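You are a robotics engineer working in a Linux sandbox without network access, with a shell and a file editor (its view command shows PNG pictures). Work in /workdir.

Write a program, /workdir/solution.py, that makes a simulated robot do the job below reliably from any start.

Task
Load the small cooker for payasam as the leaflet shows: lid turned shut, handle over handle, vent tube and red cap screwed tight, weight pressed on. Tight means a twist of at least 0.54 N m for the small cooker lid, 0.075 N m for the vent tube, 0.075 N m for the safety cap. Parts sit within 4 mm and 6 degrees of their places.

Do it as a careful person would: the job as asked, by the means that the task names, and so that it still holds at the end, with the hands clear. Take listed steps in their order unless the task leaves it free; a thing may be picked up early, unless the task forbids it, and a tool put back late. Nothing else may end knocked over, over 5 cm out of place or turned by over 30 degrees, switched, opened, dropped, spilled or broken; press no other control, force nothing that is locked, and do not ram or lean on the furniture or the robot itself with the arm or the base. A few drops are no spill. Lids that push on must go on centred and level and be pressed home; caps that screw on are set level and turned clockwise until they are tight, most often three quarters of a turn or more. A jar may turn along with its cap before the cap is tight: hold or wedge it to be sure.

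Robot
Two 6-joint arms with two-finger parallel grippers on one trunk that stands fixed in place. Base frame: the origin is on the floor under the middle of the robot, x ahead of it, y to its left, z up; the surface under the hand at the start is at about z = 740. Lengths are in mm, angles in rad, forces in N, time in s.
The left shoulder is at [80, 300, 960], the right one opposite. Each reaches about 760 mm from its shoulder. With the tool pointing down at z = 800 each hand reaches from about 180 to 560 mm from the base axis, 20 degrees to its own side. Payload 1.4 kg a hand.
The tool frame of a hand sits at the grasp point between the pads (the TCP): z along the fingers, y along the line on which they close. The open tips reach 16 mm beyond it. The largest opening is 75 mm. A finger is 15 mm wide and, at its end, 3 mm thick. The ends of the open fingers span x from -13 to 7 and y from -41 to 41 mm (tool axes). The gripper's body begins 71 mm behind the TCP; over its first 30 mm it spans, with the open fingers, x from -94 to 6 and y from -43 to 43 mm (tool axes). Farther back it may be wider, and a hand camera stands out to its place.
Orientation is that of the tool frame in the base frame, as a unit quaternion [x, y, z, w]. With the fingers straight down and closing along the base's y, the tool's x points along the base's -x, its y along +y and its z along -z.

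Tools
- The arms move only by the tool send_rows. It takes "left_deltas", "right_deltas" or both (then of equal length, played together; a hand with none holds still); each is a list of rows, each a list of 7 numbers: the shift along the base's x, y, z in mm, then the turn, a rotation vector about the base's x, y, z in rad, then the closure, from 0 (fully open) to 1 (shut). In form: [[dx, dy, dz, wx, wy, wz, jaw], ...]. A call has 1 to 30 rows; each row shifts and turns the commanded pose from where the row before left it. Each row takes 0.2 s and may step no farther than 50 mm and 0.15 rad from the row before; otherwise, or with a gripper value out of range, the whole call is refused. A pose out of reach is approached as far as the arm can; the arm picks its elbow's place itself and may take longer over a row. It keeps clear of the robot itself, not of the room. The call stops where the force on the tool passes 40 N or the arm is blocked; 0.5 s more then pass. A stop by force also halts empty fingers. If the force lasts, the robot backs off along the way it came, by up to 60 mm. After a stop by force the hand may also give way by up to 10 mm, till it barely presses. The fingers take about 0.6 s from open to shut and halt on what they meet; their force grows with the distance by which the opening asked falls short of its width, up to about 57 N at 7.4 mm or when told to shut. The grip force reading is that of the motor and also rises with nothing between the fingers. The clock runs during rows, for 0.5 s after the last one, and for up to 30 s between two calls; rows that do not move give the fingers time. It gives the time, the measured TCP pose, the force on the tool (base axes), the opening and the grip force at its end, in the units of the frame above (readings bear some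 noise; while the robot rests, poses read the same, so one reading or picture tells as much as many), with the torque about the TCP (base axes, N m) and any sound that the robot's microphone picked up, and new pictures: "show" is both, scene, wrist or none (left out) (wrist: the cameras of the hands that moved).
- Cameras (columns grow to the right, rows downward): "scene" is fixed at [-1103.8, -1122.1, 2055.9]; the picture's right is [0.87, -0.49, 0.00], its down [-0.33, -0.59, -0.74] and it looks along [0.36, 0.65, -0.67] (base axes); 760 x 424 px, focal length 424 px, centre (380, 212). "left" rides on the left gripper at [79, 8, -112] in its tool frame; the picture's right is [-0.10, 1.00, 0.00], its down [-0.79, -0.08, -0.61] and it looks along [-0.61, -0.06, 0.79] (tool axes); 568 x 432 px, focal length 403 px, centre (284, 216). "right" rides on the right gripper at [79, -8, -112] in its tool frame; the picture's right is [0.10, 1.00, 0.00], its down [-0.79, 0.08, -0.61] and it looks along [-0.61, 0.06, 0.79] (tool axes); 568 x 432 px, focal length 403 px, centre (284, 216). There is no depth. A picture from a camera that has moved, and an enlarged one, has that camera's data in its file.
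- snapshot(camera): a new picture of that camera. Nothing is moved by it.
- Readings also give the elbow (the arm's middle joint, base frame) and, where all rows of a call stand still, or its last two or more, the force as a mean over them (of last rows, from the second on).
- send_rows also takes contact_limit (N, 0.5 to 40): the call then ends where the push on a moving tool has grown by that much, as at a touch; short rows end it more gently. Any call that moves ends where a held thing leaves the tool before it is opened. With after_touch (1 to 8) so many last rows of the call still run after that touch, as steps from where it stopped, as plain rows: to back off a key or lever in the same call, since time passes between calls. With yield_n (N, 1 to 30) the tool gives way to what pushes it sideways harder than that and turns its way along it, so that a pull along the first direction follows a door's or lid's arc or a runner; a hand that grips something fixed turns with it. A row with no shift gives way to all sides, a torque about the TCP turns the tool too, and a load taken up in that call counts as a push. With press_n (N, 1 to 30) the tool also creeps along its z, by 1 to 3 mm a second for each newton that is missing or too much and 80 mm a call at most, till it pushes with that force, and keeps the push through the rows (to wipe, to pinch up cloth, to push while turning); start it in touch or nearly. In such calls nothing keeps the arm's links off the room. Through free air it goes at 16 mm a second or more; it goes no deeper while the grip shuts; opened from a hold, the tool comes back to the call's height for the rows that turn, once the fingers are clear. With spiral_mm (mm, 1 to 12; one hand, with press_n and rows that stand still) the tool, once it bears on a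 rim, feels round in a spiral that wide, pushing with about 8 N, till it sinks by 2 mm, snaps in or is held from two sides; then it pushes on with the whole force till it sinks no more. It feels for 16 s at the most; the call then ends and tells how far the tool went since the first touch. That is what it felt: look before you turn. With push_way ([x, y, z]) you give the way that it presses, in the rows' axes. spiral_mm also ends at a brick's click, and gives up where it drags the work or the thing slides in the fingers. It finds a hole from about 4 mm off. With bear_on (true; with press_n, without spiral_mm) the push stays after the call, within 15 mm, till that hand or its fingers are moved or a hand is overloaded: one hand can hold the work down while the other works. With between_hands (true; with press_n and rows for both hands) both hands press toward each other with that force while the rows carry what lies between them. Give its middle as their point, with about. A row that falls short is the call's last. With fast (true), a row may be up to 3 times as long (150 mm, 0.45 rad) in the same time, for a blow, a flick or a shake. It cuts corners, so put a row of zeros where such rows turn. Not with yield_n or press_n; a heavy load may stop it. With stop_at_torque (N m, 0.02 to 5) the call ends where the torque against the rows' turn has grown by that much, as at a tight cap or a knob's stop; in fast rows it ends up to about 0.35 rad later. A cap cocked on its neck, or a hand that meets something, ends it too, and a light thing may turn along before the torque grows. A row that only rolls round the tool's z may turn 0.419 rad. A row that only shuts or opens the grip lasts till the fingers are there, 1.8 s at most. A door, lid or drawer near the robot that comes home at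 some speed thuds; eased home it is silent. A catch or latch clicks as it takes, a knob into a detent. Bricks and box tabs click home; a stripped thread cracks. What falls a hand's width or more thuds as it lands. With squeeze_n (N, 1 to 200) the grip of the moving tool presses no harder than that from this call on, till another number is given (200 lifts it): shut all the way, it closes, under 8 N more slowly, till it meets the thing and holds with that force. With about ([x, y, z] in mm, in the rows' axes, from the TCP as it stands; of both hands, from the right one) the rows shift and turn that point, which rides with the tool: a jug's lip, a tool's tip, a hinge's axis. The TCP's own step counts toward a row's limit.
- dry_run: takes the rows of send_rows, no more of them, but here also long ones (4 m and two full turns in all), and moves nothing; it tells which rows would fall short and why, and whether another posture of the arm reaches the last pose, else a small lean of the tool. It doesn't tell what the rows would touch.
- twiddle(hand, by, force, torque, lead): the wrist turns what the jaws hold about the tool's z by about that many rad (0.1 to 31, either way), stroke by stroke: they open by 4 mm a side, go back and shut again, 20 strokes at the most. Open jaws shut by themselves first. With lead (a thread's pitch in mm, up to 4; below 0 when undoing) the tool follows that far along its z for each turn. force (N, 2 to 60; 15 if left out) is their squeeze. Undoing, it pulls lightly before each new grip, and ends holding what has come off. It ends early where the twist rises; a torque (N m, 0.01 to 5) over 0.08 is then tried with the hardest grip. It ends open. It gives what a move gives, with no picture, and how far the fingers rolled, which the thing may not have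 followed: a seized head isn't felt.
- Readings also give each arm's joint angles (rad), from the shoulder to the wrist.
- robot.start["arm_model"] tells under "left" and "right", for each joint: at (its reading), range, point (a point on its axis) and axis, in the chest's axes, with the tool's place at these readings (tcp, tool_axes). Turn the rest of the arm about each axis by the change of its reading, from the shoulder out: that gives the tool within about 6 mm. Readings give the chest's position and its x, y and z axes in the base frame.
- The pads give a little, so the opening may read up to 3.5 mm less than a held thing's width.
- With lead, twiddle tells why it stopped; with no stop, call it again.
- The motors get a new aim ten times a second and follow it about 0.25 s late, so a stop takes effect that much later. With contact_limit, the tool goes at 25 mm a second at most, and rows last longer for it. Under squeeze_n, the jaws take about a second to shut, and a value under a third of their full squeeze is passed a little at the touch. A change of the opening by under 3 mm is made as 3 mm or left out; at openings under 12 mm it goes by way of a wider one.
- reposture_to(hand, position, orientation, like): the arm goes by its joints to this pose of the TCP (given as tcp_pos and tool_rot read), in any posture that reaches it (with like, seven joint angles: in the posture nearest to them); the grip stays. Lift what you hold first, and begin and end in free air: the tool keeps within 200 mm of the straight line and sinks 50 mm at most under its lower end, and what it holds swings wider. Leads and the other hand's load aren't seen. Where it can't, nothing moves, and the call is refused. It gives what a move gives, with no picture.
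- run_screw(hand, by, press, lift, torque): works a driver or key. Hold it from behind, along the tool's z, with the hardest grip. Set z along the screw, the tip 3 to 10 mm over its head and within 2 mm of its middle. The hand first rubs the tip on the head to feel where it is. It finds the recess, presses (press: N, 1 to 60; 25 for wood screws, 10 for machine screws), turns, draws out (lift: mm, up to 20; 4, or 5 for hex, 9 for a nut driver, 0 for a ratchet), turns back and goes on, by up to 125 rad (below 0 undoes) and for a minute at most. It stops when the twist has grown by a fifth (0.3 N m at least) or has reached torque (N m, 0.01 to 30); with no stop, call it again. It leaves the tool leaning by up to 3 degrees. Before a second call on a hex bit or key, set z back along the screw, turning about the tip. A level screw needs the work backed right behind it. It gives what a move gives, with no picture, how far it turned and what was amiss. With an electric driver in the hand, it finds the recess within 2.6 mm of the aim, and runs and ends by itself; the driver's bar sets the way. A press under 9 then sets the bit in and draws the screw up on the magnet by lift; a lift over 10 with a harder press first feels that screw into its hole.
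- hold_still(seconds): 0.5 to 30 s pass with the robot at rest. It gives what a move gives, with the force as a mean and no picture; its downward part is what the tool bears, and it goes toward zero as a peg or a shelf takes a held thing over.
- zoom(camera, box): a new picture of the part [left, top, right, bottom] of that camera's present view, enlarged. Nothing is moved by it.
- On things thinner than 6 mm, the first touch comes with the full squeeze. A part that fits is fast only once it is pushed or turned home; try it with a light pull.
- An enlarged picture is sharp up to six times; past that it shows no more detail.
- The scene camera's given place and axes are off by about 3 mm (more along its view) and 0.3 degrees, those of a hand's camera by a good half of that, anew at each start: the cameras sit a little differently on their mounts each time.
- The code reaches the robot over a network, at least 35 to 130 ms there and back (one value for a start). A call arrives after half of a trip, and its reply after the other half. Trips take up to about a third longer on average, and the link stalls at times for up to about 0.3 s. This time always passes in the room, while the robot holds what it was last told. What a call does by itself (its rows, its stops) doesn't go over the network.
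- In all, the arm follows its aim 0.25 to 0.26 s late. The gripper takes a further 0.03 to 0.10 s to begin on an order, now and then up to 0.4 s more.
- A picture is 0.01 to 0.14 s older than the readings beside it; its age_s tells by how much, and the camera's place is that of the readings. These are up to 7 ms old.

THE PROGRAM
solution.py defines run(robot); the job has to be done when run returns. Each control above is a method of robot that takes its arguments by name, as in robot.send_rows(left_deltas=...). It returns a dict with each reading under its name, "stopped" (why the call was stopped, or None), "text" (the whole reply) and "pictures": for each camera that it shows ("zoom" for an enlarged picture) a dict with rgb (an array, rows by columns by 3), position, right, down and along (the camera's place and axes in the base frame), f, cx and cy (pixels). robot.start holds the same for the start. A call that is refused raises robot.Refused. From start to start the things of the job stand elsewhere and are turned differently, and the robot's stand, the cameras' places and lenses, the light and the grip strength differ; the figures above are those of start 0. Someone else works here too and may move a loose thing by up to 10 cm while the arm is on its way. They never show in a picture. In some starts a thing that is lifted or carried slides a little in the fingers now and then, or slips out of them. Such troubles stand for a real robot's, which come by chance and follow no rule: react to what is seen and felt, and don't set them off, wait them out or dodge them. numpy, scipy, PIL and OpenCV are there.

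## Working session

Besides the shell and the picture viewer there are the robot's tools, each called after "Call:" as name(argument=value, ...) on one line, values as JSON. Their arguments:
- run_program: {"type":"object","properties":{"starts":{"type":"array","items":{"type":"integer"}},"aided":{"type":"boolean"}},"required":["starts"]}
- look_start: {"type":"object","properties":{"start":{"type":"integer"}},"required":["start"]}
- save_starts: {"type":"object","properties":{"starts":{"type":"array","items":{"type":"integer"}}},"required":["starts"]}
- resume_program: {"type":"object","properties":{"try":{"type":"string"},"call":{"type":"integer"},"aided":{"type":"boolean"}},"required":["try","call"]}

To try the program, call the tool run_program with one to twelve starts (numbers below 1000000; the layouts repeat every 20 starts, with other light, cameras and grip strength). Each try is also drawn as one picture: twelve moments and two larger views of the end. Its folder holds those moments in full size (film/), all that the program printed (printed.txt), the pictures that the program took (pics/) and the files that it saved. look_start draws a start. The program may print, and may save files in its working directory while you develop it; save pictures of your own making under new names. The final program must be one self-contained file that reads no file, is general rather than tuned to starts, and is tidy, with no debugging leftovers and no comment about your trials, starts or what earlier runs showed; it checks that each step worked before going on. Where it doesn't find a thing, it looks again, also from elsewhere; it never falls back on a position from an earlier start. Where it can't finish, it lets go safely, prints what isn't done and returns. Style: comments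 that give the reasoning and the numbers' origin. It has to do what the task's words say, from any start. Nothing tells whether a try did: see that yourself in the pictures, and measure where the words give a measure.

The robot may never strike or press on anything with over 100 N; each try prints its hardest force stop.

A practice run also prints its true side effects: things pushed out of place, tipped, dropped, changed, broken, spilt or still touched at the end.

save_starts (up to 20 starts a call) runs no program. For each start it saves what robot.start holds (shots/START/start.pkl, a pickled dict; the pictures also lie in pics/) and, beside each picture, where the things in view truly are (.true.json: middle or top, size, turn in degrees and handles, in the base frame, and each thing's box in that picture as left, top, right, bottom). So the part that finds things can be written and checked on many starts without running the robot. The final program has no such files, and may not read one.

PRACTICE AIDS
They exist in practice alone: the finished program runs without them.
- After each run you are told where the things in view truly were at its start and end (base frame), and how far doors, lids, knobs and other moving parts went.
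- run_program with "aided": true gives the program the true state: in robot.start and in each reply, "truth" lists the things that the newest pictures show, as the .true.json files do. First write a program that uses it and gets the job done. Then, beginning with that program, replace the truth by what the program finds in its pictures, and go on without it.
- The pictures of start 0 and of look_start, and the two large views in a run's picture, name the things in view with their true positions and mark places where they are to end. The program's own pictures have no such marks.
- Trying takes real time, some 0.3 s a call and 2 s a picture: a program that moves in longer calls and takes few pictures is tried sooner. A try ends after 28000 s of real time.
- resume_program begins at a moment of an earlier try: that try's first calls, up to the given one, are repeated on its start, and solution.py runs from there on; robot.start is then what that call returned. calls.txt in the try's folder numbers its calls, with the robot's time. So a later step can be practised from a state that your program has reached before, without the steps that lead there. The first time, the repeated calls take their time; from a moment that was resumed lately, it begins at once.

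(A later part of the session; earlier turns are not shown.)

```bash
cd /workdir && wc -l src/*.py && cat mk.sh && cat src/70_handling.py
```

```text
   129 src/10_geom.py
   209 src/20_arm.py
   245 src/30_vision.py
   110 src/40_calib.py
   188 src/45_space.py
   149 src/50_parts.py
   226 src/55_finding.py
   261 src/60_table.py
   356 src/70_handling.py
   545 src/80_steps.py
    33 src/90_run.py
  2451 total
#!/bin/bash
cd /workdir; cat src/*.py exp/logger.py exp/trace.py "$@" > solution.py; python3 -m py_compile solution.py


# ---------------------------------------------------------------- grasps

HOVER = 45.0       # from this far above a grasp the camera sees the part and the fingers touch nothing
FINGERTIP = 16.4
EMPTY = 0.4        # empty fingers shut to 0.0; the thinnest wall reads 0.8 or more


class Grasp:
    """A way to hold a part: the tool's pose G in the part's frame, and the width that the fingers close on.

    The hand may come askew by a turn about the place it grips; closing, it brings the part round.
    Where there is little to hold, it first aims deeper by press, so that the fingertips surely touch down.
    """

    def __init__(self, G, width, spare=21.0, squeeze=200, cost=0.0, skew=(0, 0, 0), press=0):
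        self.G, self.width, self.opening, self.squeeze, self.cost = G, width, width + spare, squeeze, cost
        self.approach, self.press = turned(G, skew, apply(G, UP * 12)), press


def tilted(tilt, point, beyond):
    """The tool, tilted about its closing axis (degrees), with its fingertips that far beyond a point."""
    return pose(Ry(-tilt * DEG) @ DOWN, point) @ at(0.5, 0, beyond - FINGERTIP)


def pinches(radius, top, depth, width, tilts):
    """Grasps on a round wall from either side, with the fingers' lowest corner depth below its top."""
    grasps = []
    for tilt, side in zip(*grid_of(tilts, (1, -1))):
        R = Ry(-tilt * DEG) @ DOWN
        finger = hand_balls(width)[:, :3] @ R.T
        x, _, z = finger[finger[:, 2].argmin()]
        grasps.append(Grasp(pose(R, (3 - x, side * radius, top - depth - z)), width, cost=tilt / 200))
    return grasps


def handle_grasps(places, height):
    """Grasps across a handle. Those with the camera facing the pot come first."""
    return [Grasp(pose(Rz(turn), (x, 0, height)) @ tilted(tilt, (0, 0, 0), 5.5), 30.0, cost=abs(tilt) / 100 + 0.2 * (turn == 0))
            for x, turn, tilt in zip(*grid_of(places, (0, np.pi), (-30, -15, 0, 10, 20, 30, 42)))]


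def stud_grasps():
    """Grasps on the lid's middle stud, which is 22 mm from its centre of mass. From its handle the lid would swing down."""
    return [Grasp(pose(Rz(turn), UP * (BOSS_TOP + 7)) @ tilted(tilt, (0, 0, 0), 6 - 0.08 * tilt), 7.8, 10,
                  cost=tilt / 60 + 0.2 * abs(np.cos(turn)), press=3)
            for turn, tilt in zip(*grid_of(np.arange(0, 360, 15) * DEG, (0, 12, 24)))]


def top_grasps(part, tilts=(0, 10, 20, 30), spare=16):
    """Grasps on a small part from above, with the fingertips 2.5 mm over its underside."""
    return [Grasp(tilted(tilt, (0, 0, 8.5), 6 - 0.05 * tilt), 2 * part.radius, spare, 20, tilt / 60) for tilt in tilts]


def side_grasps(part, height):
    """Grasps on a lying small part: across it at a height along its axis, or on its two ends."""
    grasps = []
    for beyond, skew in zip(*grid_of((7.4, 4.0, 1.5), (0, 15, -15, 28, -28))):
        options = dict(spare=14 + 0.5 * abs(skew), squeeze=25, cost=abs(skew) / 40 + ((7.4 - beyond) / 8) ** 2)
        grasps += [Grasp(tilted(angle * side, (0, 0, height), beyond), 2 * part.radius, skew=(skew * DEG, 0, 0), **options)
                   for angle, side in zip(*grid_of(np.arange(45, 136, 7.5), (1, -1)))]
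        for side in (1, -1):
            G = pose(Rx(side * np.pi / 2), UP * part.height / 2) @ tilted(0, (0, 0, 0), beyond)
            grasps.append(Grasp(G, part.height, skew=(0, skew * DEG, 0), **options))
    return grasps


def fingertips(way):
    """Tool poses, and their costs, at which the shut fingers stand on the origin and just reach it along way."""
    yaw, tilt, lean = grid_of(np.arange(0, 360, 15), (0, 10, 18, 26), (-16, -8, 0, 8, 16))
    R = Rz(yaw * DEG) @ Ry(-tilt * DEG) @ DOWN @ Rx(lean * DEG)
    points = hand_balls(0)[:, :3] @ R.swapaxes(1, 2)
    lowest = points[..., 2].min(1, keepdims=True)
    points = np.where(points[..., 2:] < lowest[..., None] + 7, points, np.nan)
    aside = np.cross(UP, way)
    foot = np.nanmax(points @ way, 1, keepdims=True) * way + np.nanmean(points @ aside, 1, keepdims=True) * aside + lowest * UP
    return pose(R, -foot), (tilt + np.abs(lean)) / 200


class Plan:
    """Which hand takes a part with which grasp, and the tool's poses at the pick and at the place."""

    def __init__(self, part, hand, grasp, pick, place, good):
        self.part, self.hand, self.grasp, self.pick, self.place, self.good = part, hand, grasp, pick, place, good
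        self.G = grasp.G  # how the part really hangs in the fingers, once that has been seen

    @property
    def load(self):
        return apply(inv(self.G), self.part.corners)


def best_descent(hand, poses, rise, things, opening, need=0.5, ample=8.0, costs=0.0):
    """The best of the tool poses to come straight down to from rise above, and how good it is."""
    good = np.full(len(poses), -np.inf)
    sensible = (poses[:, 2, 2] < -0.6) & (np.abs(poses[:, 2, 1]) < 0.45)
    if sensible.any():
        ways = np.stack([raised(poses[sensible], height) for height in np.linspace(0, rise, 2 + int(rise / 60))], 1)
        good[sensible] = merit(hand, ways, things, need, ample, opening=opening)
    good = good - costs
    return poses[good.argmax()], good.max()


def lower(hand, goal):
    """Comes down gently on goal unless something is in the way, and gives how far from it the tool ends.

    It goes in stages, each of which corrects the one before while the joints keep their sense of turning.
    Their friction can hold the tool up, or pass for a touch of 10 N, so a stage that fails gets a firmer try.
    """
    for height, step in (22, 8), (10, 4), (4, 3), (0, 2):
        stage = raised(goal, height)
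        if hand.tool[2, 3] > stage[2, 3] + 3 or height == 0:
            if all(hand.move(stage, step, contact_limit=limit) or hand.tool[2, 3] > stage[2, 3] + 4 for limit in (10, 18)):
                break
    return norm(gap(hand.tool, goal)[0])


# ---------------------------------------------------------------- picking and placing

class Handler:
    """Takes parts up and sets them down."""

    def __init__(self, table):
        self.table, self.rig = table, table.rig
        self.held = None       # the plan whose part is in the hand
        self.failed = []       # tool poses at which a grasp has failed

    def plan(self, part, grasps, targets, rise=HOVER, need=0.5, riders=()):
        """The best plan to take a part to one of its target poses, or None.

        targets(hand, grasp) gives a stack of poses for the part and their costs; without it the part
        stays where it is. The hand comes down from rise above and keeps need mm off all other things.
        """
        things, picks, best = self.table.things(part, *riders), [], None
        own = [thing.body for thing in (part, *riders)] if part.handled else []
        for hand in self.rig.hands:
            for grasp in grasps:
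                poses = part.T @ (at()[None] if part.handled else SPIN) @ grasp.approach
                costs = grasp.cost + sum(0.5 * (np.abs((poses - T)[:, :3] * [20, 20, 20, 1]).max((1, 2)) < 8) for T in self.failed)
                if part.small:  # the fingers have to close level with the table
                    costs = costs + 4 * np.abs(poses[:, 2, 1])
                descent = (HOVER, things + own, grasp.opening, 0.5) if targets else (rise, things, grasp.opening, need)
                picks.append((*best_descent(hand, poses, *descent, 4 if part.small else 8, costs), hand, grasp))
        for pick, good, hand, grasp in sorted(picks, key=lambda option: -option[1]):
            if good == -np.inf or (best and good + 2 <= best.good):
                break
            if not targets:
                return Plan(part, hand, grasp, pick, pick, good)
            poses, costs = targets(hand, grasp)
            place, also = best_descent(hand, poses @ grasp.G, rise, things, grasp.width + 8, need, need + 10, costs)
            if good + 2 * also > (best.good if best else -np.inf):
                best = Plan(part, hand, grasp, pick, place, good + 2 * also)
        return best

    def reach_for(self, plan):
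        """Goes to the grasp and closes the fingers. It comes down only when two looks in a row agree."""
        hand, part = plan.hand, plan.part
        self.table.park(self.rig.other(hand))
        hand.open_to(plan.grasp.opening)
        self.failed.append(plan.pick)
        self.table.go(hand, raised(plan.pick, HOVER))
        relative, last = inv(part.T) @ plan.pick, None
        for _ in range(4):
            if not self.table.measure(part, hand.look(), 6.0 if last is None else 3.0):
                break
            plan.pick = part.T @ relative
            if last is not None and norm(plan.pick[:3, 3] - last) < 2.0:
                return self.close_on(plan)
            last = plan.pick[:3, 3]
            hand.move(raised(plan.pick, 24), 10)
            hand.settle(raised(plan.pick, 24), 1.0, 2)
        raise Trouble(f"the {part.name} is not where it was")

    def close_on(self, plan):
        hand, part, grasp = plan.hand, plan.part, plan.grasp
        if lower(hand, plan.pick) > 4:
            raise Trouble(f"the fingers met something beside the {part.name}")
        if grasp.press:
            hand.sink(grasp.press)
        if not max(EMPTY, grasp.width - 5) < hand.grip(grasp.squeeze) < grasp.width + 4:
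            raise Trouble(f"the fingers did not close on the {part.name} as they should")
        self.failed = self.failed[:-1]

    def fetch(self, plan):
        self.reach_for(plan)
        self.held, self.table.carried = plan, plan.part
        self.table.unload(plan.part)
        plan.hand.move(raised(plan.pick, HOVER), 8)
        self.check_grip()
        if not plan.part.small:
            self.regard(plan.hand.look())

    def check_grip(self):
        if self.held.hand.width < max(EMPTY, self.held.grasp.width - 6):
            raise Trouble(f"the {self.held.part.name} slipped out of the fingers")

    def regard(self, view):
        """Notes how the held part hangs: it droops from a pinch, and may have slid."""
        plan, part, tips, fits = self.held, self.held.part, apply(view.tool, UP * 12), []
        for shift, turn in ((1.5, 3), (4, 7)) if part.small else ((3, 5), (1.5, 6), (7, 12)):
            fits.append(fit_part(part, view, view.tool @ inv(plan.G), [shift] * 3, (turn, turn, 0.6 * turn * (not part.small)), tips))
            if borne_out(fits[-1], 0.65):
                break
        found = max(fits, key=lambda found: found.support)
        if not borne_out(found):
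            raise Trouble(f"the {part.name} does not hang in the fingers as it should")
        part.T, plan.G = found.T, inv(found.T) @ view.tool

    def carry(self, hand, goal):
        """Takes a hand, with the part that it may hold, to a tool pose. A pan has to stay level on the way."""
        if self.held is None:
            return self.table.go(hand, goal)
        part = self.held.part
        self.table.go(hand, goal, [part], self.held.load, self.held.G[2, :3] if part.face in ("yellow", "brown") else None)
        self.check_grip()

    def peek(self, hand, near):
        """Measures the cooker from a posture like the tool pose near, so that the arm errs alike in both.

        Right over the cooker the camera would look past it. So the hand stands back and aside
        until the cooker shows beside the fingers and their load.
        """
        table, cooker, load = self.table, self.table.cooker, self.held.load if self.held else None
        view = View(hand, hand.whole)  # only its geometry is used
        free = view.free.copy()
        if self.held:
            ahead = load[apply(inv(hand.mount), load)[:, 2] > 20]
            cv2.fillPoly(free, [cv2.convexHull(np.round(view.project(apply(view.tool, ahead))).astype(np.int32))], 0)
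        back, side, up, yaw = grid_of(np.arange(0, 201, 40.0), np.arange(-150, 151, 50.0), (0, 45, 90), np.arange(-60, 61, 20) * DEG)
        facing = bearing(near[:3, :3] @ hand.mount[:3, 2])
        poses = pose(Rz(yaw) @ near[:3, :3], near[:3, 3] + np.stack([-back, side, up], 1) @ Rz(facing).T)
        rim = apply(cooker.T, ring(87, COOKER_RIM, 12)[:, 0])
        share = sample(free, view.project(apply(view.tool @ inv(poses), rim))).mean(1)
        change = np.abs(hand.joints_for(poses) - hand.joints_for(near))[:, :5].sum(1)
        good = 3 * np.minimum(share, 0.8) - 0.4 * change - norm(poses[:, :3, 3] - near[:3, 3]) / 500
        best = np.argsort(-good)[:200]
        good = good[best] + 0.5 * merit(hand, poses[best, None], table.things(table.carried), 12, 25, load=load)
        if good.max() == -np.inf:
            raise Trouble("the hand finds no place to look at the cooker from")
        self.carry(hand, poses[best[good.argmax()]])
        view = hand.look()
        if self.held:
            self.regard(view)
        if not table.measure(cooker, view, aslant=True):
            raise Trouble("the cooker is not where it was")

    def set_down(self, goal, slack=8.5):
        """Lowers the held part to a tool pose and lets go."""
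        hand, part, grasp = self.held.hand, self.held.part, self.held.grasp
        short = lower(hand, raised(goal, -1.0))
        self.check_grip()
        if short > slack:
            raise Trouble(f"the {part.name} met something on its way down")
        self.release(goal @ inv(grasp.G))

    def release(self, T):
        """Lets go of the held part, which then stands at the pose T."""
        hand, part = self.held.hand, self.held.part
        hand.open_to(hand.width + (16 if part.small or part.handled else 6))
        part.T, self.held, self.table.carried = T, None, None

    def rise(self, hand, height=HOVER):
        hand.move(raised(hand.tool, 15), 4)
        hand.move(raised(hand.tool, height - 15), 12)

    def free_spot(self, hand, part):
        """A level place with room round it that the hand can reach, and how good it is, in mm.

        It lies as nearly as may be 370 mm from the shoulder that is nearest to the cooker: there that arm is most agile.
        """
        table, places = self.table, MAP[::5, ::5].reshape(-1, 3)
        places = places[(np.abs(table.off_trays(places)) > part.radius + 20) & (inside(table.top, places) > part.radius + 30)]
        places = places + UP * table.floor(places)[:, None]
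        others = table.things(part, *table.furniture) + FIXTURES[1:]
        room = np.min([distance(thing.solids, thing.T, places + UP * z) for thing in others for z in (10, 95)], 0) - part.radius
        own = SHOULDER[hand.side]
        away = places - (own if part.handled else min(SHOULDER.values(), key=lambda point: norm(point - table.cooker.place)))
        good = (np.minimum(room, 110) - 1000 * (room < 15) - np.abs(norm(away[:, :2]) - 370) - 0.1 * np.abs(away[:, 1])
                - 3 * np.maximum(norm((places - own)[:, :2]) - 500, 0))
        return places[good.argmax()], good.max()

    def shift(self, plan):
        """Carries out a plan that ends on the table."""
        if plan is None:
            raise Trouble("no hand can take the part where it lies")
        part = plan.part
        self.fetch(plan)
        self.carry(plan.hand, raised(plan.place, HOVER))
        self.set_down(plan.place)
        if part.small and part.T[2, 2] > 0.9:
            part.T = pose(p=[*part.place[:2], self.table.floor(part.place)])
        self.rise(plan.hand)

    def bring_closer(self, part, grasps, yaw=None):
        """Sets a part that lies awkwardly down again at a better place, turned toward yaw if that is given."""
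        targets, others = {}, self.table.things(part, *self.table.furniture) + FIXTURES[1:]
        for hand in self.rig.hands:
            spot, good = self.free_spot(hand, part)
            poses = pose(p=spot) @ SPIN
            room = np.min([distance(thing.solids, thing.T, apply(poses, part.corners)).min(1) for thing in others], 0)
            turn = 0 if yaw is None else np.abs(wrap(bearing(poses[:, :3, 0]) - yaw))
            targets[hand] = poses, np.where(room > 10, 0.5 * turn + (110 - good) / 200, np.inf)
        self.shift(self.plan(part, grasps, lambda hand, grasp: targets[hand]))

    def stand_up(self, part, height):
        """Turns a lying part upright, or failing that lays it down so that it can be stood up next.

        The hand can tilt by some 45 degrees, once at the pick and once at the place. The part may be
        let go leaning by up to 20 degrees: it would topple only beyond 40.
        """
        spots = {hand: self.free_spot(hand, part)[0] for hand in self.rig.hands}
        leans = np.array([0, 7, 14, 20])

        def upright(hand, grasp):
            side = np.sign(grasp.G[0, 2])
            leaning = [turned(at(), [0, side * lean * DEG, 0], np.array([side * part.radius, 0, 0])) for lean in leans]
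            return np.concatenate([pose(p=spots[hand]) @ SPIN @ T for T in leaning]), np.repeat(leans / 60, len(SPIN))

        grasps = side_grasps(part, height)
        square = [grasp for grasp in grasps if grasp.width < part.height and grasp.cost < 0.6 and grasp.G[2, 2] < -0.3]
        plan = self.plan(part, square, upright, 30)
        if plan is None:
            now, spot = part.T, spots[min(self.rig.hands, key=lambda hand: norm(part.place - SHOULDER[hand.side]))]
            poses, costs = [], []
            for yaw in np.arange(0, 360, 40) * DEG:
                part.T = pose(Rz(yaw) @ Ry(np.pi / 2), spot + UP * part.radius) @ at(z=-part.height / 2)
                then = self.plan(part, square, upright, 30)
                poses.extend(part.T @ SPIN)
                costs.extend([-0.3 * then.good if then else 3.0] * len(SPIN))
            part.T, poses = now, np.array(poses)
            plan = self.plan(part, grasps, lambda hand, grasp: (poses, 1 + np.array(costs) + 4 * np.abs((poses @ grasp.G)[:, 2, 1])), 30)
        self.shift(plan)

    def let_go(self):
        """After trouble: puts back what is still held, and takes the hands up and away."""
        plan = self.held
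        if plan and plan.hand.width > EMPTY:
            self.clear_off(plan.hand)
            self.carry(plan.hand, raised(plan.pick, HOVER))
            self.set_down(plan.pick, slack=HOVER)
            plan.part.T = plan.pick @ inv(plan.grasp.G)
        elif plan:  # it has fallen, and is first sought beneath the hand
            was, now = plan.pick @ inv(plan.grasp.G), plan.hand.tool @ inv(plan.G)
            plan.part.T = pose(Rz(bearing(now[:3, 1]) - bearing(was[:3, 1])) @ was[:3, :3], [*now[:2, 3], was[2, 3]])
        self.held = self.table.carried = None
        for hand in self.rig.hands:
            if hand.jaw == 1:
                hand.open_to(hand.width + 8)
            self.clear_off(hand)

    def clear_off(self, hand):
        """Lifts a hand straight up until it is free of everything."""
        way = raised(hand.tool, np.arange(0, 180, 8.0)[:, None])
        way = way[:1 + int(np.cumprod(hand.margin(way[1:]) > 0).sum())]
        free = clearance(hand, way, self.table.things(self.table.carried), load=self.held.load if self.held else None) > 20
        hand.follow(way[1:free.argmax() + 1 if free.any() else None])
```

```bash
cd /workdir && cat src/80_steps.py src/90_run.py
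```

```text
# ---------------------------------------------------------------- the job

class Layer:
    """How a round part goes into or onto the cooker.

    seat is the height of its underside there, over the cooker's, and within how far off its axis it may
    be left. push is where the fingertips slide it: how far ahead of its axis, and how high.
    The gripper's body fits into the pot only if the hand leans inward, and the part with it, by lean
    degrees. wall is where it is pinched: radius, top, depth and thickness. From there its far side
    droops by up to droop mm. Let go, it drifts toward that side by drift mm times its slope.
    """

    def __init__(self, seat, within, push, lean=0, wall=None, droop=0, drift=0):
        self.seat, self.within, self.push, self.lean, self.wall, self.drift = seat, within, push, lean, wall, drift
        self.rise = max(30, COOKER_RIM + 15 + droop - seat)

    def grasps(self, tilts):
        if self.wall:
            return pinches(*self.wall, tilts)
        return [Grasp(tilted(tilt, (0, 0, 20), 7), 19.0, cost=tilt / 200) for tilt in tilts]  # by the knob


PAN_WALL = (53.3, 36, 10.5, 3)
LAYERS = {"grid": Layer(4, 2.2, (0, 11), 13, (58.5, 18, 7.5, 3), 15, 5),
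          "dal pan": Layer(16, 2.0, (51.2, 30), 9, PAN_WALL, 5, 9),
          "jaggery pan": Layer(47, 2.7, (51.2, 30), 3, PAN_WALL, 5),
          "pan cover": Layer(76.5, 2.9, (-10, 17)),
          "gasket": Layer(GASKET_SEAT, 2.7, (70, 2), 0, (77.5, 10.5, 5.5, 13), 20)}
LID_SEAT = 112.0
SWUNG = 6 * DEG         # the lid is pushed round till it is this far from shut, should the cooker stand still
SPANNED = 18 * DEG      # handles that far apart fit between the open fingers with 4 mm to spare on each side
HANDLE_WAY = 140 * DEG  # the cooker's handle points between the arms, where the left one can bring the lid


class Post:
    """What a small part goes onto: its place x along the lid, and the heights over the boss there of its tip
    and of the part's seat. beneath are the edges (radius, height) that still show under the part.
    waist is where the part is held when it lies.
    """

    def __init__(self, x, tip, seat, beneath, waist):
        self.x, self.tip, self.seat, self.beneath, self.waist = x, tip, seat, beneath, waist


POSTS = {"vent tube": Post(0, 9, 0, [(10.4, 0), (10.4, -2)], 9), "red cap": Post(OUTER_STUD, 9, 0, [(10.4, 0)], 8),
         "weight": Post(0, 32, 18, [(10, 13), (10, 0), (10.4, -2)], 14)}


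def stroke(way):
    """The angle of a stroke along poses 5 degrees apart; the wrist rolls by little more than 200 degrees."""
    return np.clip(5 * len(way) - 5, 5, 200) * DEG


def strain(places):
    """How far the arms have to stretch to a cooker at the places. The right one needs more in hand, for the screws."""
    return np.maximum(norm((places - SHOULDER["left"])[..., :2]) - 100, norm((places - SHOULDER["right"])[..., :2]))


class Job:
    """The steps of the job. Each can be begun again after trouble, and returns only when it sees its work done."""

    def __init__(self, robot):
        self.rig = Rig(robot)
        self.table = Table(self.rig)
        self.handler = Handler(self.table)
        self.cooker, *self.layers, self.lid, self.vent, self.cap, self.weight = self.table.parts

    # ------------------------------------------------------------ the cooker's place

    def station(self):
        """The best place that the cooker can slide to between the trays."""
        table, cooker = self.table, self.cooker
        places = cooker.place + np.stack(grid_of(np.arange(-250, 101, 5.0), np.arange(-150, 151, 5.0), 0), 1)
        way = cooker.place + (places - cooker.place) * np.linspace(0.2, 1, 5)[:, None, None]
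        others = table.things(cooker, *table.loaded, *table.furniture)
        room = np.min([table.off_trays(way)] + [distance(thing.solids, thing.T, way + UP * 10) - 10 for thing in others], (0, 1))
        # The pot's radius is 78 mm. It stays wholly on the table, its handle clear of the robot.
        free = (room > min(88, table.off_trays(cooker.place))) & (inside(table.top, places) > 80) & (places[:, 0] > 335)
        places = np.vstack([places[free], cooker.place])
        return places[(strain(places) + 0.15 * norm(places - cooker.place)).argmin()]

    def draw_near(self):
        """Slides the cooker by its handle to where both arms can work on it, and gives a view of it there."""
        table, handler, cooker = self.table, self.handler, self.cooker
        for _ in range(4):
            view = table.locate(cooker)
            goal = pose(Rz(HANDLE_WAY), self.station())
            turned_well = self.lid in table.loaded or abs(wrap(cooker.yaw - HANDLE_WAY)) < 15 * DEG
            if turned_well and strain(cooker.place) < max(410, strain(goal[:3, 3]) + 30) and cooker.place[0] > 310:
                return view
            way = line(pose(Rz(cooker.yaw), cooker.place), goal, 8.0, 0.04)
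            others = table.things(cooker, *table.loaded)

            def ends(hand, grasp):
                """As far along the way as this hand and grasp get."""
                count = int(np.cumprod(merit(hand, (way @ grasp.G)[:, None], others, 5, opening=grasp.opening) > -np.inf).sum())
                return way[max(count, 1) - 1][None], 3 * (1 - count / len(way)) if count else np.inf

            plan = handler.plan(cooker, handle_grasps((115, 140, 165), 102 if self.lid in table.loaded else 92), ends, riders=table.loaded)
            if plan is None:
                raise Trouble("no hand can take the cooker's handle")
            end = plan.place @ inv(plan.grasp.G)
            handler.reach_for(plan)
            start = pose(Rz(cooker.yaw), cooker.place)
            stopped = plan.hand.follow(line(start, end, 8.0, 0.04) @ inv(start) @ plan.hand.tool)
            table.put(cooker, plan.hand.tool @ inv(plan.pick) @ start)
            table.put(cooker, pose(Rz(cooker.yaw), [*cooker.place[:2], TABLE]))
            plan.hand.open_to(plan.grasp.opening)
            handler.rise(plan.hand)
            if stopped:
                raise Trouble("the cooker would not slide")
        raise Trouble("the cooker does not come to a good place")

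    # ------------------------------------------------------------ grid, pans, cover and gasket

    def aim(self, part):
        """Where a layer's underside belongs. It nests in the layer below, so it goes halfway to that one's axis."""
        aim = self.cooker.place + UP * LAYERS[part.name].seat
        index = self.layers.index(part)
        return aim + (0.5 * (self.layers[index - 1].place - aim) * [1, 1, 0] if 0 < index < 4 else 0)

    def put_in(self, part):
        """Takes a layer from the table to its seat."""
        handler, layer = self.handler, LAYERS[part.name]

        def seats(hand, grasp):
            side = np.sign(grasp.G[1, 3])
            return pose(p=self.aim(part)) @ SPIN @ turned(at(), [side * layer.lean * DEG, 0, 0], np.array([0, -side * 50.0, 0])), 0.0

        plan = handler.plan(part, layer.grasps((0, 10, 15, 20, 25, 30)), seats, layer.rise, need=-1)
        if plan is None:
            return handler.bring_closer(part, layer.grasps((0, 15, 30, 38, 45)))
        hand = plan.hand
        handler.fetch(plan)
        handler.peek(hand, raised(plan.place, layer.rise))
        # The part droops from the pinch. It is let go as its low edge touches, and then falls flat.
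        hanging = plan.place @ inv(plan.G)
        slope = hanging[:3, 2] * [1, 1, 0]
        lands = hanging[:3, 3] + layer.drift * slope - UP * (part.radius - 6) * norm(slope)
        goal = shifted(plan.place, self.aim(part) - lands)
        handler.carry(hand, raised(goal, layer.rise))
        hand.settle(raised(goal, layer.rise), 1.0, 2)
        handler.set_down(goal)
        part.T = pose(p=self.aim(part))
        handler.rise(hand, layer.rise + 10)

    def inspect(self, part, view):
        """Notes a layer's pose in a view into the cooker, and tells whether it is there at all."""
        guess = pose(p=self.cooker.place + UP * LAYERS[part.name].seat)
        top = UP * part.circles[0][1]
        for shifts, turns, least in ((4, 4, 2), (2, 2, 0), FOUND), ((14, 14, 6), (6, 6, 0), 0.5):
            found = fit_part(part, view, guess, shifts, turns, apply(guess, top), hidden_by([self.cooker]))
            if borne_out(found, least) and looks_like(part, view, apply(found.T, top)):
                part.T = found.T
                return True
        return False

    def sits_right(self, part, grace):
        """Whether a layer is on its seat. One that rides on the rim below is 5 mm higher there, and over 2.3 mm aside."""
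        layer, index = LAYERS[part.name], self.layers.index(part)
        off = part.place - self.cooker.place - UP * layer.seat
        nested = not 0 < index < 4 or norm((part.place - self.layers[index - 1].place)[:2]) < 2.5 + grace
        level = angle_between(part.T[:3, 2], UP) < 2.5 * DEG
        return nested and level and off[2] < 4.5 + grace and norm(off[:2]) < min(3.4, layer.within + grace)

    def nudge(self, part, way, lag):
        """Slides a layer along way with the shut fingers. The soft arm has to aim farther by lag.

        They push at its rim from the inside. They don't get to the grid's rim, so they press on its plate and drag it.
        """
        table, handler, layer = self.table, self.handler, LAYERS[part.name]
        (radius, height), dragged = layer.push, part.face == "holed"
        poses, costs = fingertips(unit(way))
        poses = shifted(poses, self.aim(part) + radius * unit(way) + UP * height)
        options = [(*best_descent(hand, shifted(poses, poses[:, :3, 0] * [off, off, 0]), layer.rise, table.things(part), 0, -1,
                                  costs=costs + off / 100), hand) for hand in self.rig.hands for off in (0, 15, 30)[:1 + 2 * dragged]]
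        end, good, hand = max(options, key=lambda option: option[1])
        if good == -np.inf:
            raise Trouble(f"the {part.name} sits off its place and no hand can get at it")
        run_up = 0 if dragged else 8 * unit(way)
        start, was = shifted(end, -way - run_up), self.cooker.place
        table.park(self.rig.other(hand))
        hand.open_to(0)
        if dragged:  # down there the camera does not see the grid, and the gripper has little room
            handler.peek(hand, raised(start, layer.rise))
            start = shifted(start, self.cooker.place - was)
        table.go(hand, raised(start, layer.rise))
        hand.settle(raised(start, layer.rise), 1.0, 2)
        if not dragged:
            hand.move(raised(start, 22), 10, contact_limit=18)
            found = fit_part(part, hand.look(), part.T, (3, 3, 2), (0, 0, 0), part.middle, hidden_by([self.cooker]))
            if not borne_out(found):
                raise Trouble(f"the {part.name} is not where it was")
            start = shifted(start, (found.place - part.place) * [1, 1, 0])
        if lower(hand, start) > 6:
            raise Trouble(f"the fingers don't get down to the {part.name}")
        hand.slide(run_up + way + lag * unit(way), **(dict(press_n=3, push_way=[0, 0, -1]) if dragged else {}))
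        handler.rise(hand, layer.rise + 10)

    def load(self, part):
        """Gets a layer into its place. The longer that takes, the nearer to the task's 4 mm it is let be."""
        lag, way = 4.0 if part.face == "holed" else 1.5, np.zeros(3)
        self.table.unload(part)
        for count in range(9):
            if not self.inspect(part, self.draw_near()):
                self.table.locate(part)
                self.put_in(part)
            elif self.sits_right(part, 0.3 * max(count - 1, 0)):
                part.T = pose(p=[*part.place[:2], TABLE + LAYERS[part.name].seat])
                return self.table.loaded.append(part)
            else:
                way, before = (self.aim(part) - part.place) * [1, 1, 0], way
                lag = np.clip(lag + way @ unit(before), 0, 10)  # by as much as the last nudge fell short
                self.nudge(part, way, lag)
        raise Trouble(f"the {part.name} does not come to sit right")

    # ------------------------------------------------------------ the lid

    def lid_seat(self, turn):
        return pose(Rz(self.cooker.yaw + turn), self.cooker.place + UP * LID_SEAT)

    def see_lid(self):
        """Looks whether the lid lies on the cooker, and if so notes how both are turned. Tells whether it is seated."""
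        table, cooker, lid = self.table, self.cooker, self.lid
        view, was_on = table.look_over(cooker) or table.locate(cooker), lid in table.loaded
        for _ in range(2):
            guess = lid.T if was_on else self.lid_seat(ARROW)
            found = fit(lid.shape, [view], guess, (5, 5, 4), (3, 3, 5), apply(guess, UP * LID_EDGE))
            if borne_out(found, handle=True) or not was_on:
                break
            view = table.locate(lid)
        if not borne_out(found, handle=True):
            table.unload(lid)
            return False
        if not was_on:
            table.loaded.append(lid)
        seated = angle_between(found.T[:3, 2], UP) < 2.0 * DEG and found.place[2] < TABLE + LID_SEAT + 4.5
        # Its skirt centres a seated lid on the cooker. One that rides on the rim has to go toward its high side.
        axis = found.place - (0 if seated else 2.5 * unit(found.T[:3, 2] * [1, 1, 0]))
        table.put(cooker, pose(Rz(cooker.yaw), [*axis[:2], TABLE]))
        lid.T = self.lid_seat(bearing(found.T[:3, 0]) - cooker.yaw) if seated else found.T
        return seated

    @property
    def apart(self):
        """How far the lid has yet to turn."""
        return wrap(self.lid.yaw - self.cooker.yaw)

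    def see_handles(self, hand):
        """Notes how lid and cooker are turned, as a hand over their handles sees it."""
        view, cooker, lid = hand.look(), self.cooker, self.lid
        if not self.table.measure(lid, view):
            raise Trouble("the cooker is not where it was")
        shape, hidden, on_top = lambda eye: handle_outline(eye, 84, 85, 100), hidden_by([lid]), lid.T

        def score(T):
            points, tangents = seen_edges(shape, view, T, hidden)
            return view.closeness(points, tangents, 0.8).sum() if len(points) else 0

        guess = max(pose(Rz(lid.yaw + np.arange(-42, 12, 0.7) * DEG), cooker.place), key=score)
        found = fit(shape, [view], guess, (0.7, 0.7, 1.5), (0, 0, 0.7), hidden=hidden)
        if found.support > FOUND and found.count > 12:  # once in line, the cooker's handle does not show
            self.table.put(cooker, pose(Rz(bearing(apply(found.T, [130, 0, 0]) - cooker.place)), cooker.place))
            lid.T = on_top

    def put_lid_on(self):
        """Sets the lid on level with its arrow over the cooker's handle, where its lugs pass the cooker's.

        In the hand it fills the camera's view, so the cooker is measured before the lid is fetched.
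        """
        table, handler, lid = self.table, self.handler, self.lid
< truncated lines 274-286 >
...oal, 30), 1.0, 2)
        handler.set_down(raised(goal, -1.5), 15)
        lid.T = self.lid_seat(ARROW)
        handler.rise(plan.hand)

    def put_lid_aside(self):
        self.handler.bring_closer(self.lid, stud_grasps(), HANDLE_WAY + ARROW)

    def over_handles(self, plan, height):
        if plan is None:
            raise Trouble("no hand can reach the handles")
        self.table.park(self.rig.other(plan.hand))
        plan.hand.open_to(FULL_OPENING)
        self.table.go(plan.hand, raised(plan.pick, height))
        self.see_handles(plan.hand)
        return plan.hand

    def swing_lid(self):
        """Pushes the lid's handle round till the cooker turns along. Loose fingers can't tilt the lid, as a grip could."""
        lid = self.lid
        plan = self.handler.plan(lid, handle_grasps((140, 160), 13), lambda hand, grasp: (self.lid_seat(SWUNG)[None], 0.0))
        hand = self.over_handles(plan, HOVER)
        if self.apart < SPANNED:
            return
        hand.open_to(plan.grasp.opening)
        if lower(hand, lid.T @ plan.grasp.G) > 4:
            raise Trouble("the fingers don't get round the lid's handle")
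        hand.open_to(34)
        hand.follow(line(lid.T, self.lid_seat(SWUNG), turn=0.025) @ plan.grasp.G)
        lid.T = self.lid_seat(SWUNG + 3 * DEG)
        hand.open_to(FULL_OPENING)
        self.handler.rise(hand)
        self.see_handles(hand)

    def tighten_lid(self):
        """Squeezes the two handles into line, and then the lid against its stop. Tells whether it met that.

        For the second squeeze the fingers lean by 12 degrees, so that one bears on the lid's handle alone and
        the other on the cooker's. 8 N at 112 mm from the axis is a twist of 0.9 N m, well over what is asked.
        """
        table, cooker, lid, hinge = self.table, self.cooker, self.lid, UP * 107
        grasps = [Grasp(pose(Rz(turn), hinge + [x, 0, 0]) @ tilted(tilt, (0, 0, 0), 20), 30, 45, cost=(x + abs(tilt) / 3) / 30)
                  for x, turn, tilt in zip(*grid_of((112, 118, 125, 135), (0, np.pi), (-30, -15, 0, 15, 30, 40)))]
        leaning = turned(at(), [12 * DEG, 0, 0], hinge)
        both = Part("handles", cooker.solids, cooker.shape, cooker.circles)
        both.T = pose(Rz(cooker.yaw + self.apart / 2), cooker.place)
        plan = self.handler.plan(both, grasps, lambda hand, grasp: ((both.T @ leaning)[None], 0.0), 60, riders=[cooker, *table.loaded])
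        hand = self.over_handles(plan, 65)
        if self.apart > SPANNED + 2 * DEG:
            return False
        between = pose(Rz(cooker.yaw + self.apart / 2), cooker.place)
        if lower(hand, between @ plan.grasp.G) > 5:
            raise Trouble("the fingers don't get round both handles")
        in_line = hand.grip(16)
        hand.open_to(54)
        hand.move(between @ leaning @ plan.grasp.G, 5)
        hand.settle(between @ leaning @ plan.grasp.G, 1.0, 2)
        at_stop = hand.grip(8)
        hand.open_to(FULL_OPENING)
        hand.move(between @ plan.grasp.G, 5)
        table.put(cooker, between)
        lid.T = self.lid_seat(0)
        self.handler.rise(hand, 65)
        self.see_handles(hand)
        # The handles are 30 mm wide. Slanted across both they measure 36 mm, or 32 if the lid slid on.
        return in_line < 34 and 33 < at_stop < 41 and abs(self.apart) < 4 * DEG

    def close_lid(self):
        for count in range(14):
            if self.see_lid():
                if self.apart > SPANNED:
                    self.swing_lid()
                elif self.tighten_lid():
                    return
            elif self.lid in self.table.loaded and count % 4 == 3:  # shifting it has not helped
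                self.put_lid_aside()
            else:
                self.put_lid_on()
        raise Trouble("the lid does not turn shut")

    # ------------------------------------------------------------ vent tube, cap and weight

    def seat(self, part):
        post = POSTS[part.name]
        return apply(self.lid.T, [post.x, 0, BOSS_TOP + post.seat])

    def sweep(self, hand, part, grasp):
        """The longest run of tool poses, 5 degrees apart and clockwise, that hold a part on its post with a grasp."""
        seat = self.seat(part)
        poses = pose(Rz(bearing(seat - SHOULDER[hand.side]) - np.arange(-130, 131, 5) * DEG), seat) @ grasp.G
        good = (hand.margin(raised(poses, 5)) > 0.07) & (clearance(hand, poses, self.table.things(part), 38) > -1.5)
        run = max((k[good[k]] for k in np.split(np.arange(len(good)), np.nonzero(~good)[0])), key=len)
        # It has to begin where the hand can come down from above.
        return poses[run[np.cumsum(hand.margin(raised(poses[run], HOVER)) > 0.04) > 0]]

    def post_shape(self, part):
        """The shape of what a part goes onto, with its origin on the boss."""
        return self.vent.shape if part is self.weight else STUD

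    def on_post(self, part, view):
        """How far over its seat a small part sits on its post, or None if it is not there. Notes its place.

        That height is read off the edges that show beneath the part, which takes a view from aslant.
        """
        post, seat = POSTS[part.name], self.seat(part)
        close = view.hand.zoom(seat + UP * (part.height - post.seat) / 2, 36)
        found = fit(part.shape, [close], pose(p=seat + UP * 2), (2.5, 2.5, 3), (3, 3, 0), grain=0.25)
        bare = fit(self.post_shape(part), [close], pose(p=seat - UP * post.seat), (2.5, 2.5, 2), grain=0.25)
        if not borne_out(found, max(0.3, bare.support)):
            return None
        self.table.put(self.lid, shifted(self.lid.T, (found.place - seat) * [0.7, 0.7, 0]))
        part.T = pose(p=self.seat(part))
        edges = np.concatenate([ring(radius, z - post.seat, 1.0) for radius, z in post.beneath])
        edges = edges[edges[:, 0, :2] @ unit((close.eye - seat)[:2]) > 4]
        seated, _ = best_of(edges, raised(found.T, -np.arange(0, post.tip / 2, 0.25)[:, None]), [close], 0.1)
        return found.place[2] - seated[2, 3]

    def slip_on(self, part):
        """Takes an upright part and slips it over its post. Gives the plan by which it is still held, or None."""
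        table, handler, post = self.table, self.handler, POSTS[part.name]

        def starts(hand, grasp):
            """A screw is set on with the wrist wound back. The tool is tilted only where it would not reach otherwise."""
            poses = self.sweep(hand, part, grasp)
            to_go = np.arange(len(poses), 0, -1) * 5 * DEG
            if len(poses) < 12:
                return at()[None], np.inf
            return poses @ inv(grasp.G), 0.0 if part is self.weight else 0.3 * np.maximum(220 * DEG - to_go, 0)

        plan = handler.plan(part, top_grasps(part), starts, need=-2)
        if plan is None:
            return handler.bring_closer(part, top_grasps(part, (0, 15, 30, 42), spare=10))
        hand, hover = plan.hand, UP * (post.tip - post.seat + 2.5 * part.radius)  # from there the post's tip shows
        yaw = (plan.place @ inv(plan.grasp.G))[:3, :3]
        handler.fetch(plan)
        handler.carry(hand, shifted(plan.place, hover))
        for phase in range(4):
            hand.settle(pose(yaw, self.seat(part) + hover) @ plan.grasp.G, 1.0, 2)
            if not table.measure(self.lid, hand.look()):
                raise Trouble("the cooker is not where it was")
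            close = hand.zoom(self.seat(part) + 0.75 * hover, 32)
            handler.regard(close)
            foot = self.seat(part) - UP * post.seat
            found = fit(self.post_shape(part), [close], pose(p=foot), (2, 2, 0.3), hidden=hidden_by([part]), grain=0.25)
            if borne_out(found, 0.3):  # where glare hides the post, the lid's outline has to do
                foot = found.place
            over = pose(swing(part.T[:3, 2], UP) @ part.T[:3, :3], foot + UP * (post.tip + 2)) @ plan.G
            # The hole leaves 1 mm of play and lets the part sink 5 mm; failing that, it is sought round about.
            for offset in (np.zeros(3), *(1.5 * heading(np.arange(3) * 2.1 + phase))):
                lower(hand, shifted(over, offset))
                hand.settle(shifted(over, offset), 0.6, 3)
                hand.sink(7)
                if hand.tool[2, 3] < over[2, 3] - 4.6:
                    handler.check_grip()
                    return plan
                hand.sink(-10)
        raise Trouble(f"the {part.name} does not find its place")

    def bring(self, part):
        """Gets a small part from wherever it lies onto its post. Gives the plan by which it is still held."""
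        for _ in range(6):
            self.table.locate(part)
            if part.T[2, 2] < 0.9:
                self.handler.stand_up(part, POSTS[part.name].waist)
                continue
            plan = self.slip_on(part)
            if plan:
                return plan
        raise Trouble(f"the {part.name} can't be brought to its place")

    def twist(self, hand, part, angle):
        """Turns the hand clockwise about the part's post, lets go and rolls back."""
        start, count = hand.tool, int(angle / (8 * DEG)) + 1
        way = [turned(start, -UP * angle * k / count, self.seat(part)) for k in range(1, count + 1)]
        hand.follow([*way, way[-1]], stop_at_torque=0.45)
        torque = hand.read("ft_torque")[2]
        hand.open_to(2 * part.radius + 18)
        done = int(norm(gap(start, hand.tool)[1]) / angle * count) if angle < np.pi else count
        hand.follow([*way[:done][::-2], start, start])
        return torque

    def reach_round(self, part):
        """Puts the open fingers round a part that is on its post. Gives the hand and its grasp."""
        table = self.table
        options = [(hand, grasp) for hand in self.rig.hands for grasp in top_grasps(part)]
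        hand, grasp = max(options, key=lambda option: len(self.sweep(option[0], part, option[1])) - 30 * option[1].cost)
        if len(self.sweep(hand, part, grasp)) < 12:
            raise Trouble(f"no hand can reach the {part.name}")
        table.park(self.rig.other(hand))
        hand.open_to(2 * part.radius + 18)
        table.go(hand, raised(self.sweep(hand, part, grasp)[0], HOVER))
        if not table.measure(self.lid, hand.look()) or lower(hand, raised(self.sweep(hand, part, grasp)[0], 3)) > 4:
            raise Trouble(f"the fingers don't get round the {part.name}")
        return hand, grasp

    def start_thread(self, part):
        """Brings a part to its stud and gives it a first stroke, pressing lightly. Gives the hand and its grasp."""
        plan = self.bring(part)
        hand, way = plan.hand, self.sweep(plan.hand, part, plan.grasp)
        self.handler.held = self.table.carried = None
        part.T = pose(p=self.seat(part))
        hand.sink(2)
        self.twist(hand, part, stroke(way[np.abs(way - hand.tool)[:, :3, :3].sum((1, 2)).argmin():]))
        hand.sink(-2)
        return hand, plan.grasp

    def wind(self, part, hand, grasp):
        """Screws a part down till it sinks no more, and ends with a short stroke in a hard grip.

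        A stroke takes it down by 0.7 mm. Held with 8 N, it slips in the fingers once it is on its seat.
        """
        before = np.inf
        for count in range(16):
            height = self.on_post(part, hand.look())
            if height is None:
                raise Trouble(f"the {part.name} is no longer on its stud")
            down, before = before - 0.4 < height < 1.5, height
            way = raised(self.sweep(hand, part, grasp), min(height, 4))
            hand.settle(way[0], 0.8, 3)
            if abs(hand.grip(200 if down else 8 if count < 8 else 12) - 2 * part.radius) > 4:
                raise Trouble(f"the fingers did not close on the {part.name} as they should")
            if height > 3.5:  # the thread has not caught yet
                hand.sink(2)
            self.twist(hand, part, 40 * DEG if down else stroke(way))
            if down:
                self.table.put(self.lid, turned(self.lid.T, -UP * 18 * DEG, part.place))
                return self.handler.rise(hand, 60)
        raise Trouble(f"the {part.name} does not screw down")

    def screw_on(self, part):
        """Screws the vent tube or the cap on.

        It is tight when it has turned the whole cooker along: that takes 0.25 N m or more, three times what is asked.
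        """
        for _ in range(4):
            there = self.on_post(part, self.draw_near()) is not None
            yaw = self.lid.yaw
            self.wind(part, *(self.reach_round(part) if there else self.start_thread(part)))
            if self.on_post(part, self.table.locate(self.lid)) is not None and wrap(yaw - self.lid.yaw) > 6 * DEG:
                self.table.loaded.append(part)
                return
        raise Trouble(f"the {part.name} does not get tight")

    def press_on(self, part):
        """Presses the weight onto the vent tube. Such a fit takes up to 25 N."""
        for _ in range(3):
            there = self.on_post(part, self.draw_near()) is not None
            hand = self.reach_round(part)[0] if there else self.bring(part).hand
            self.handler.held = self.table.carried = None
            part.T = pose(p=self.seat(part))
            hand.grip()
            hand.send(hand.rest(15), press_n=28, push_way=[0, 0, -1])
            hand.sink(-4)
            hand.open_to(2 * part.radius + 18)
            height = self.on_post(part, hand.look())
            self.handler.rise(hand, 60)
            if height is not None and height < 1.5:
                self.table.loaded.append(part)
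                return
        raise Trouble("the weight does not go home")


# ---------------------------------------------------------------- the run

def attempt(job, step, *arguments):
    """Does a step and tells whether it worked. After trouble it lets go and begins again, with a fresh look."""
    for count in range(8):
        try:
            if count:
                job.handler.let_go()
            if count in (2, 4) and job.table.top is not None:
                job.table.look_round()
            if count < 6:  # the last rounds only let go
                step(*arguments)
            return count < 6
        except (Trouble, job.rig.robot.Refused) as trouble:
            print(f"Trouble: {trouble}.")
            job.table.shun()
    return False


def run(robot):
    job = Job(robot)
    steps = [("find the parts", job.table.survey),
             *((f"put the {part.name} in place", job.load, part) for part in job.layers),
             ("turn the lid shut", job.close_lid),
             ("screw on the vent tube", job.screw_on, job.vent),
             ("screw on the red cap", job.screw_on, job.cap),
             ("press on the weight", job.press_on, job.weight),
             ("take the hands clear", job.table.park, *job.rig.hands)]
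    while steps and attempt(job, *steps[0][1:]):
        steps.pop(0)
    print("Not done: " + "; ".join(step[0] for step in steps) + "." if steps else "Done.")
```

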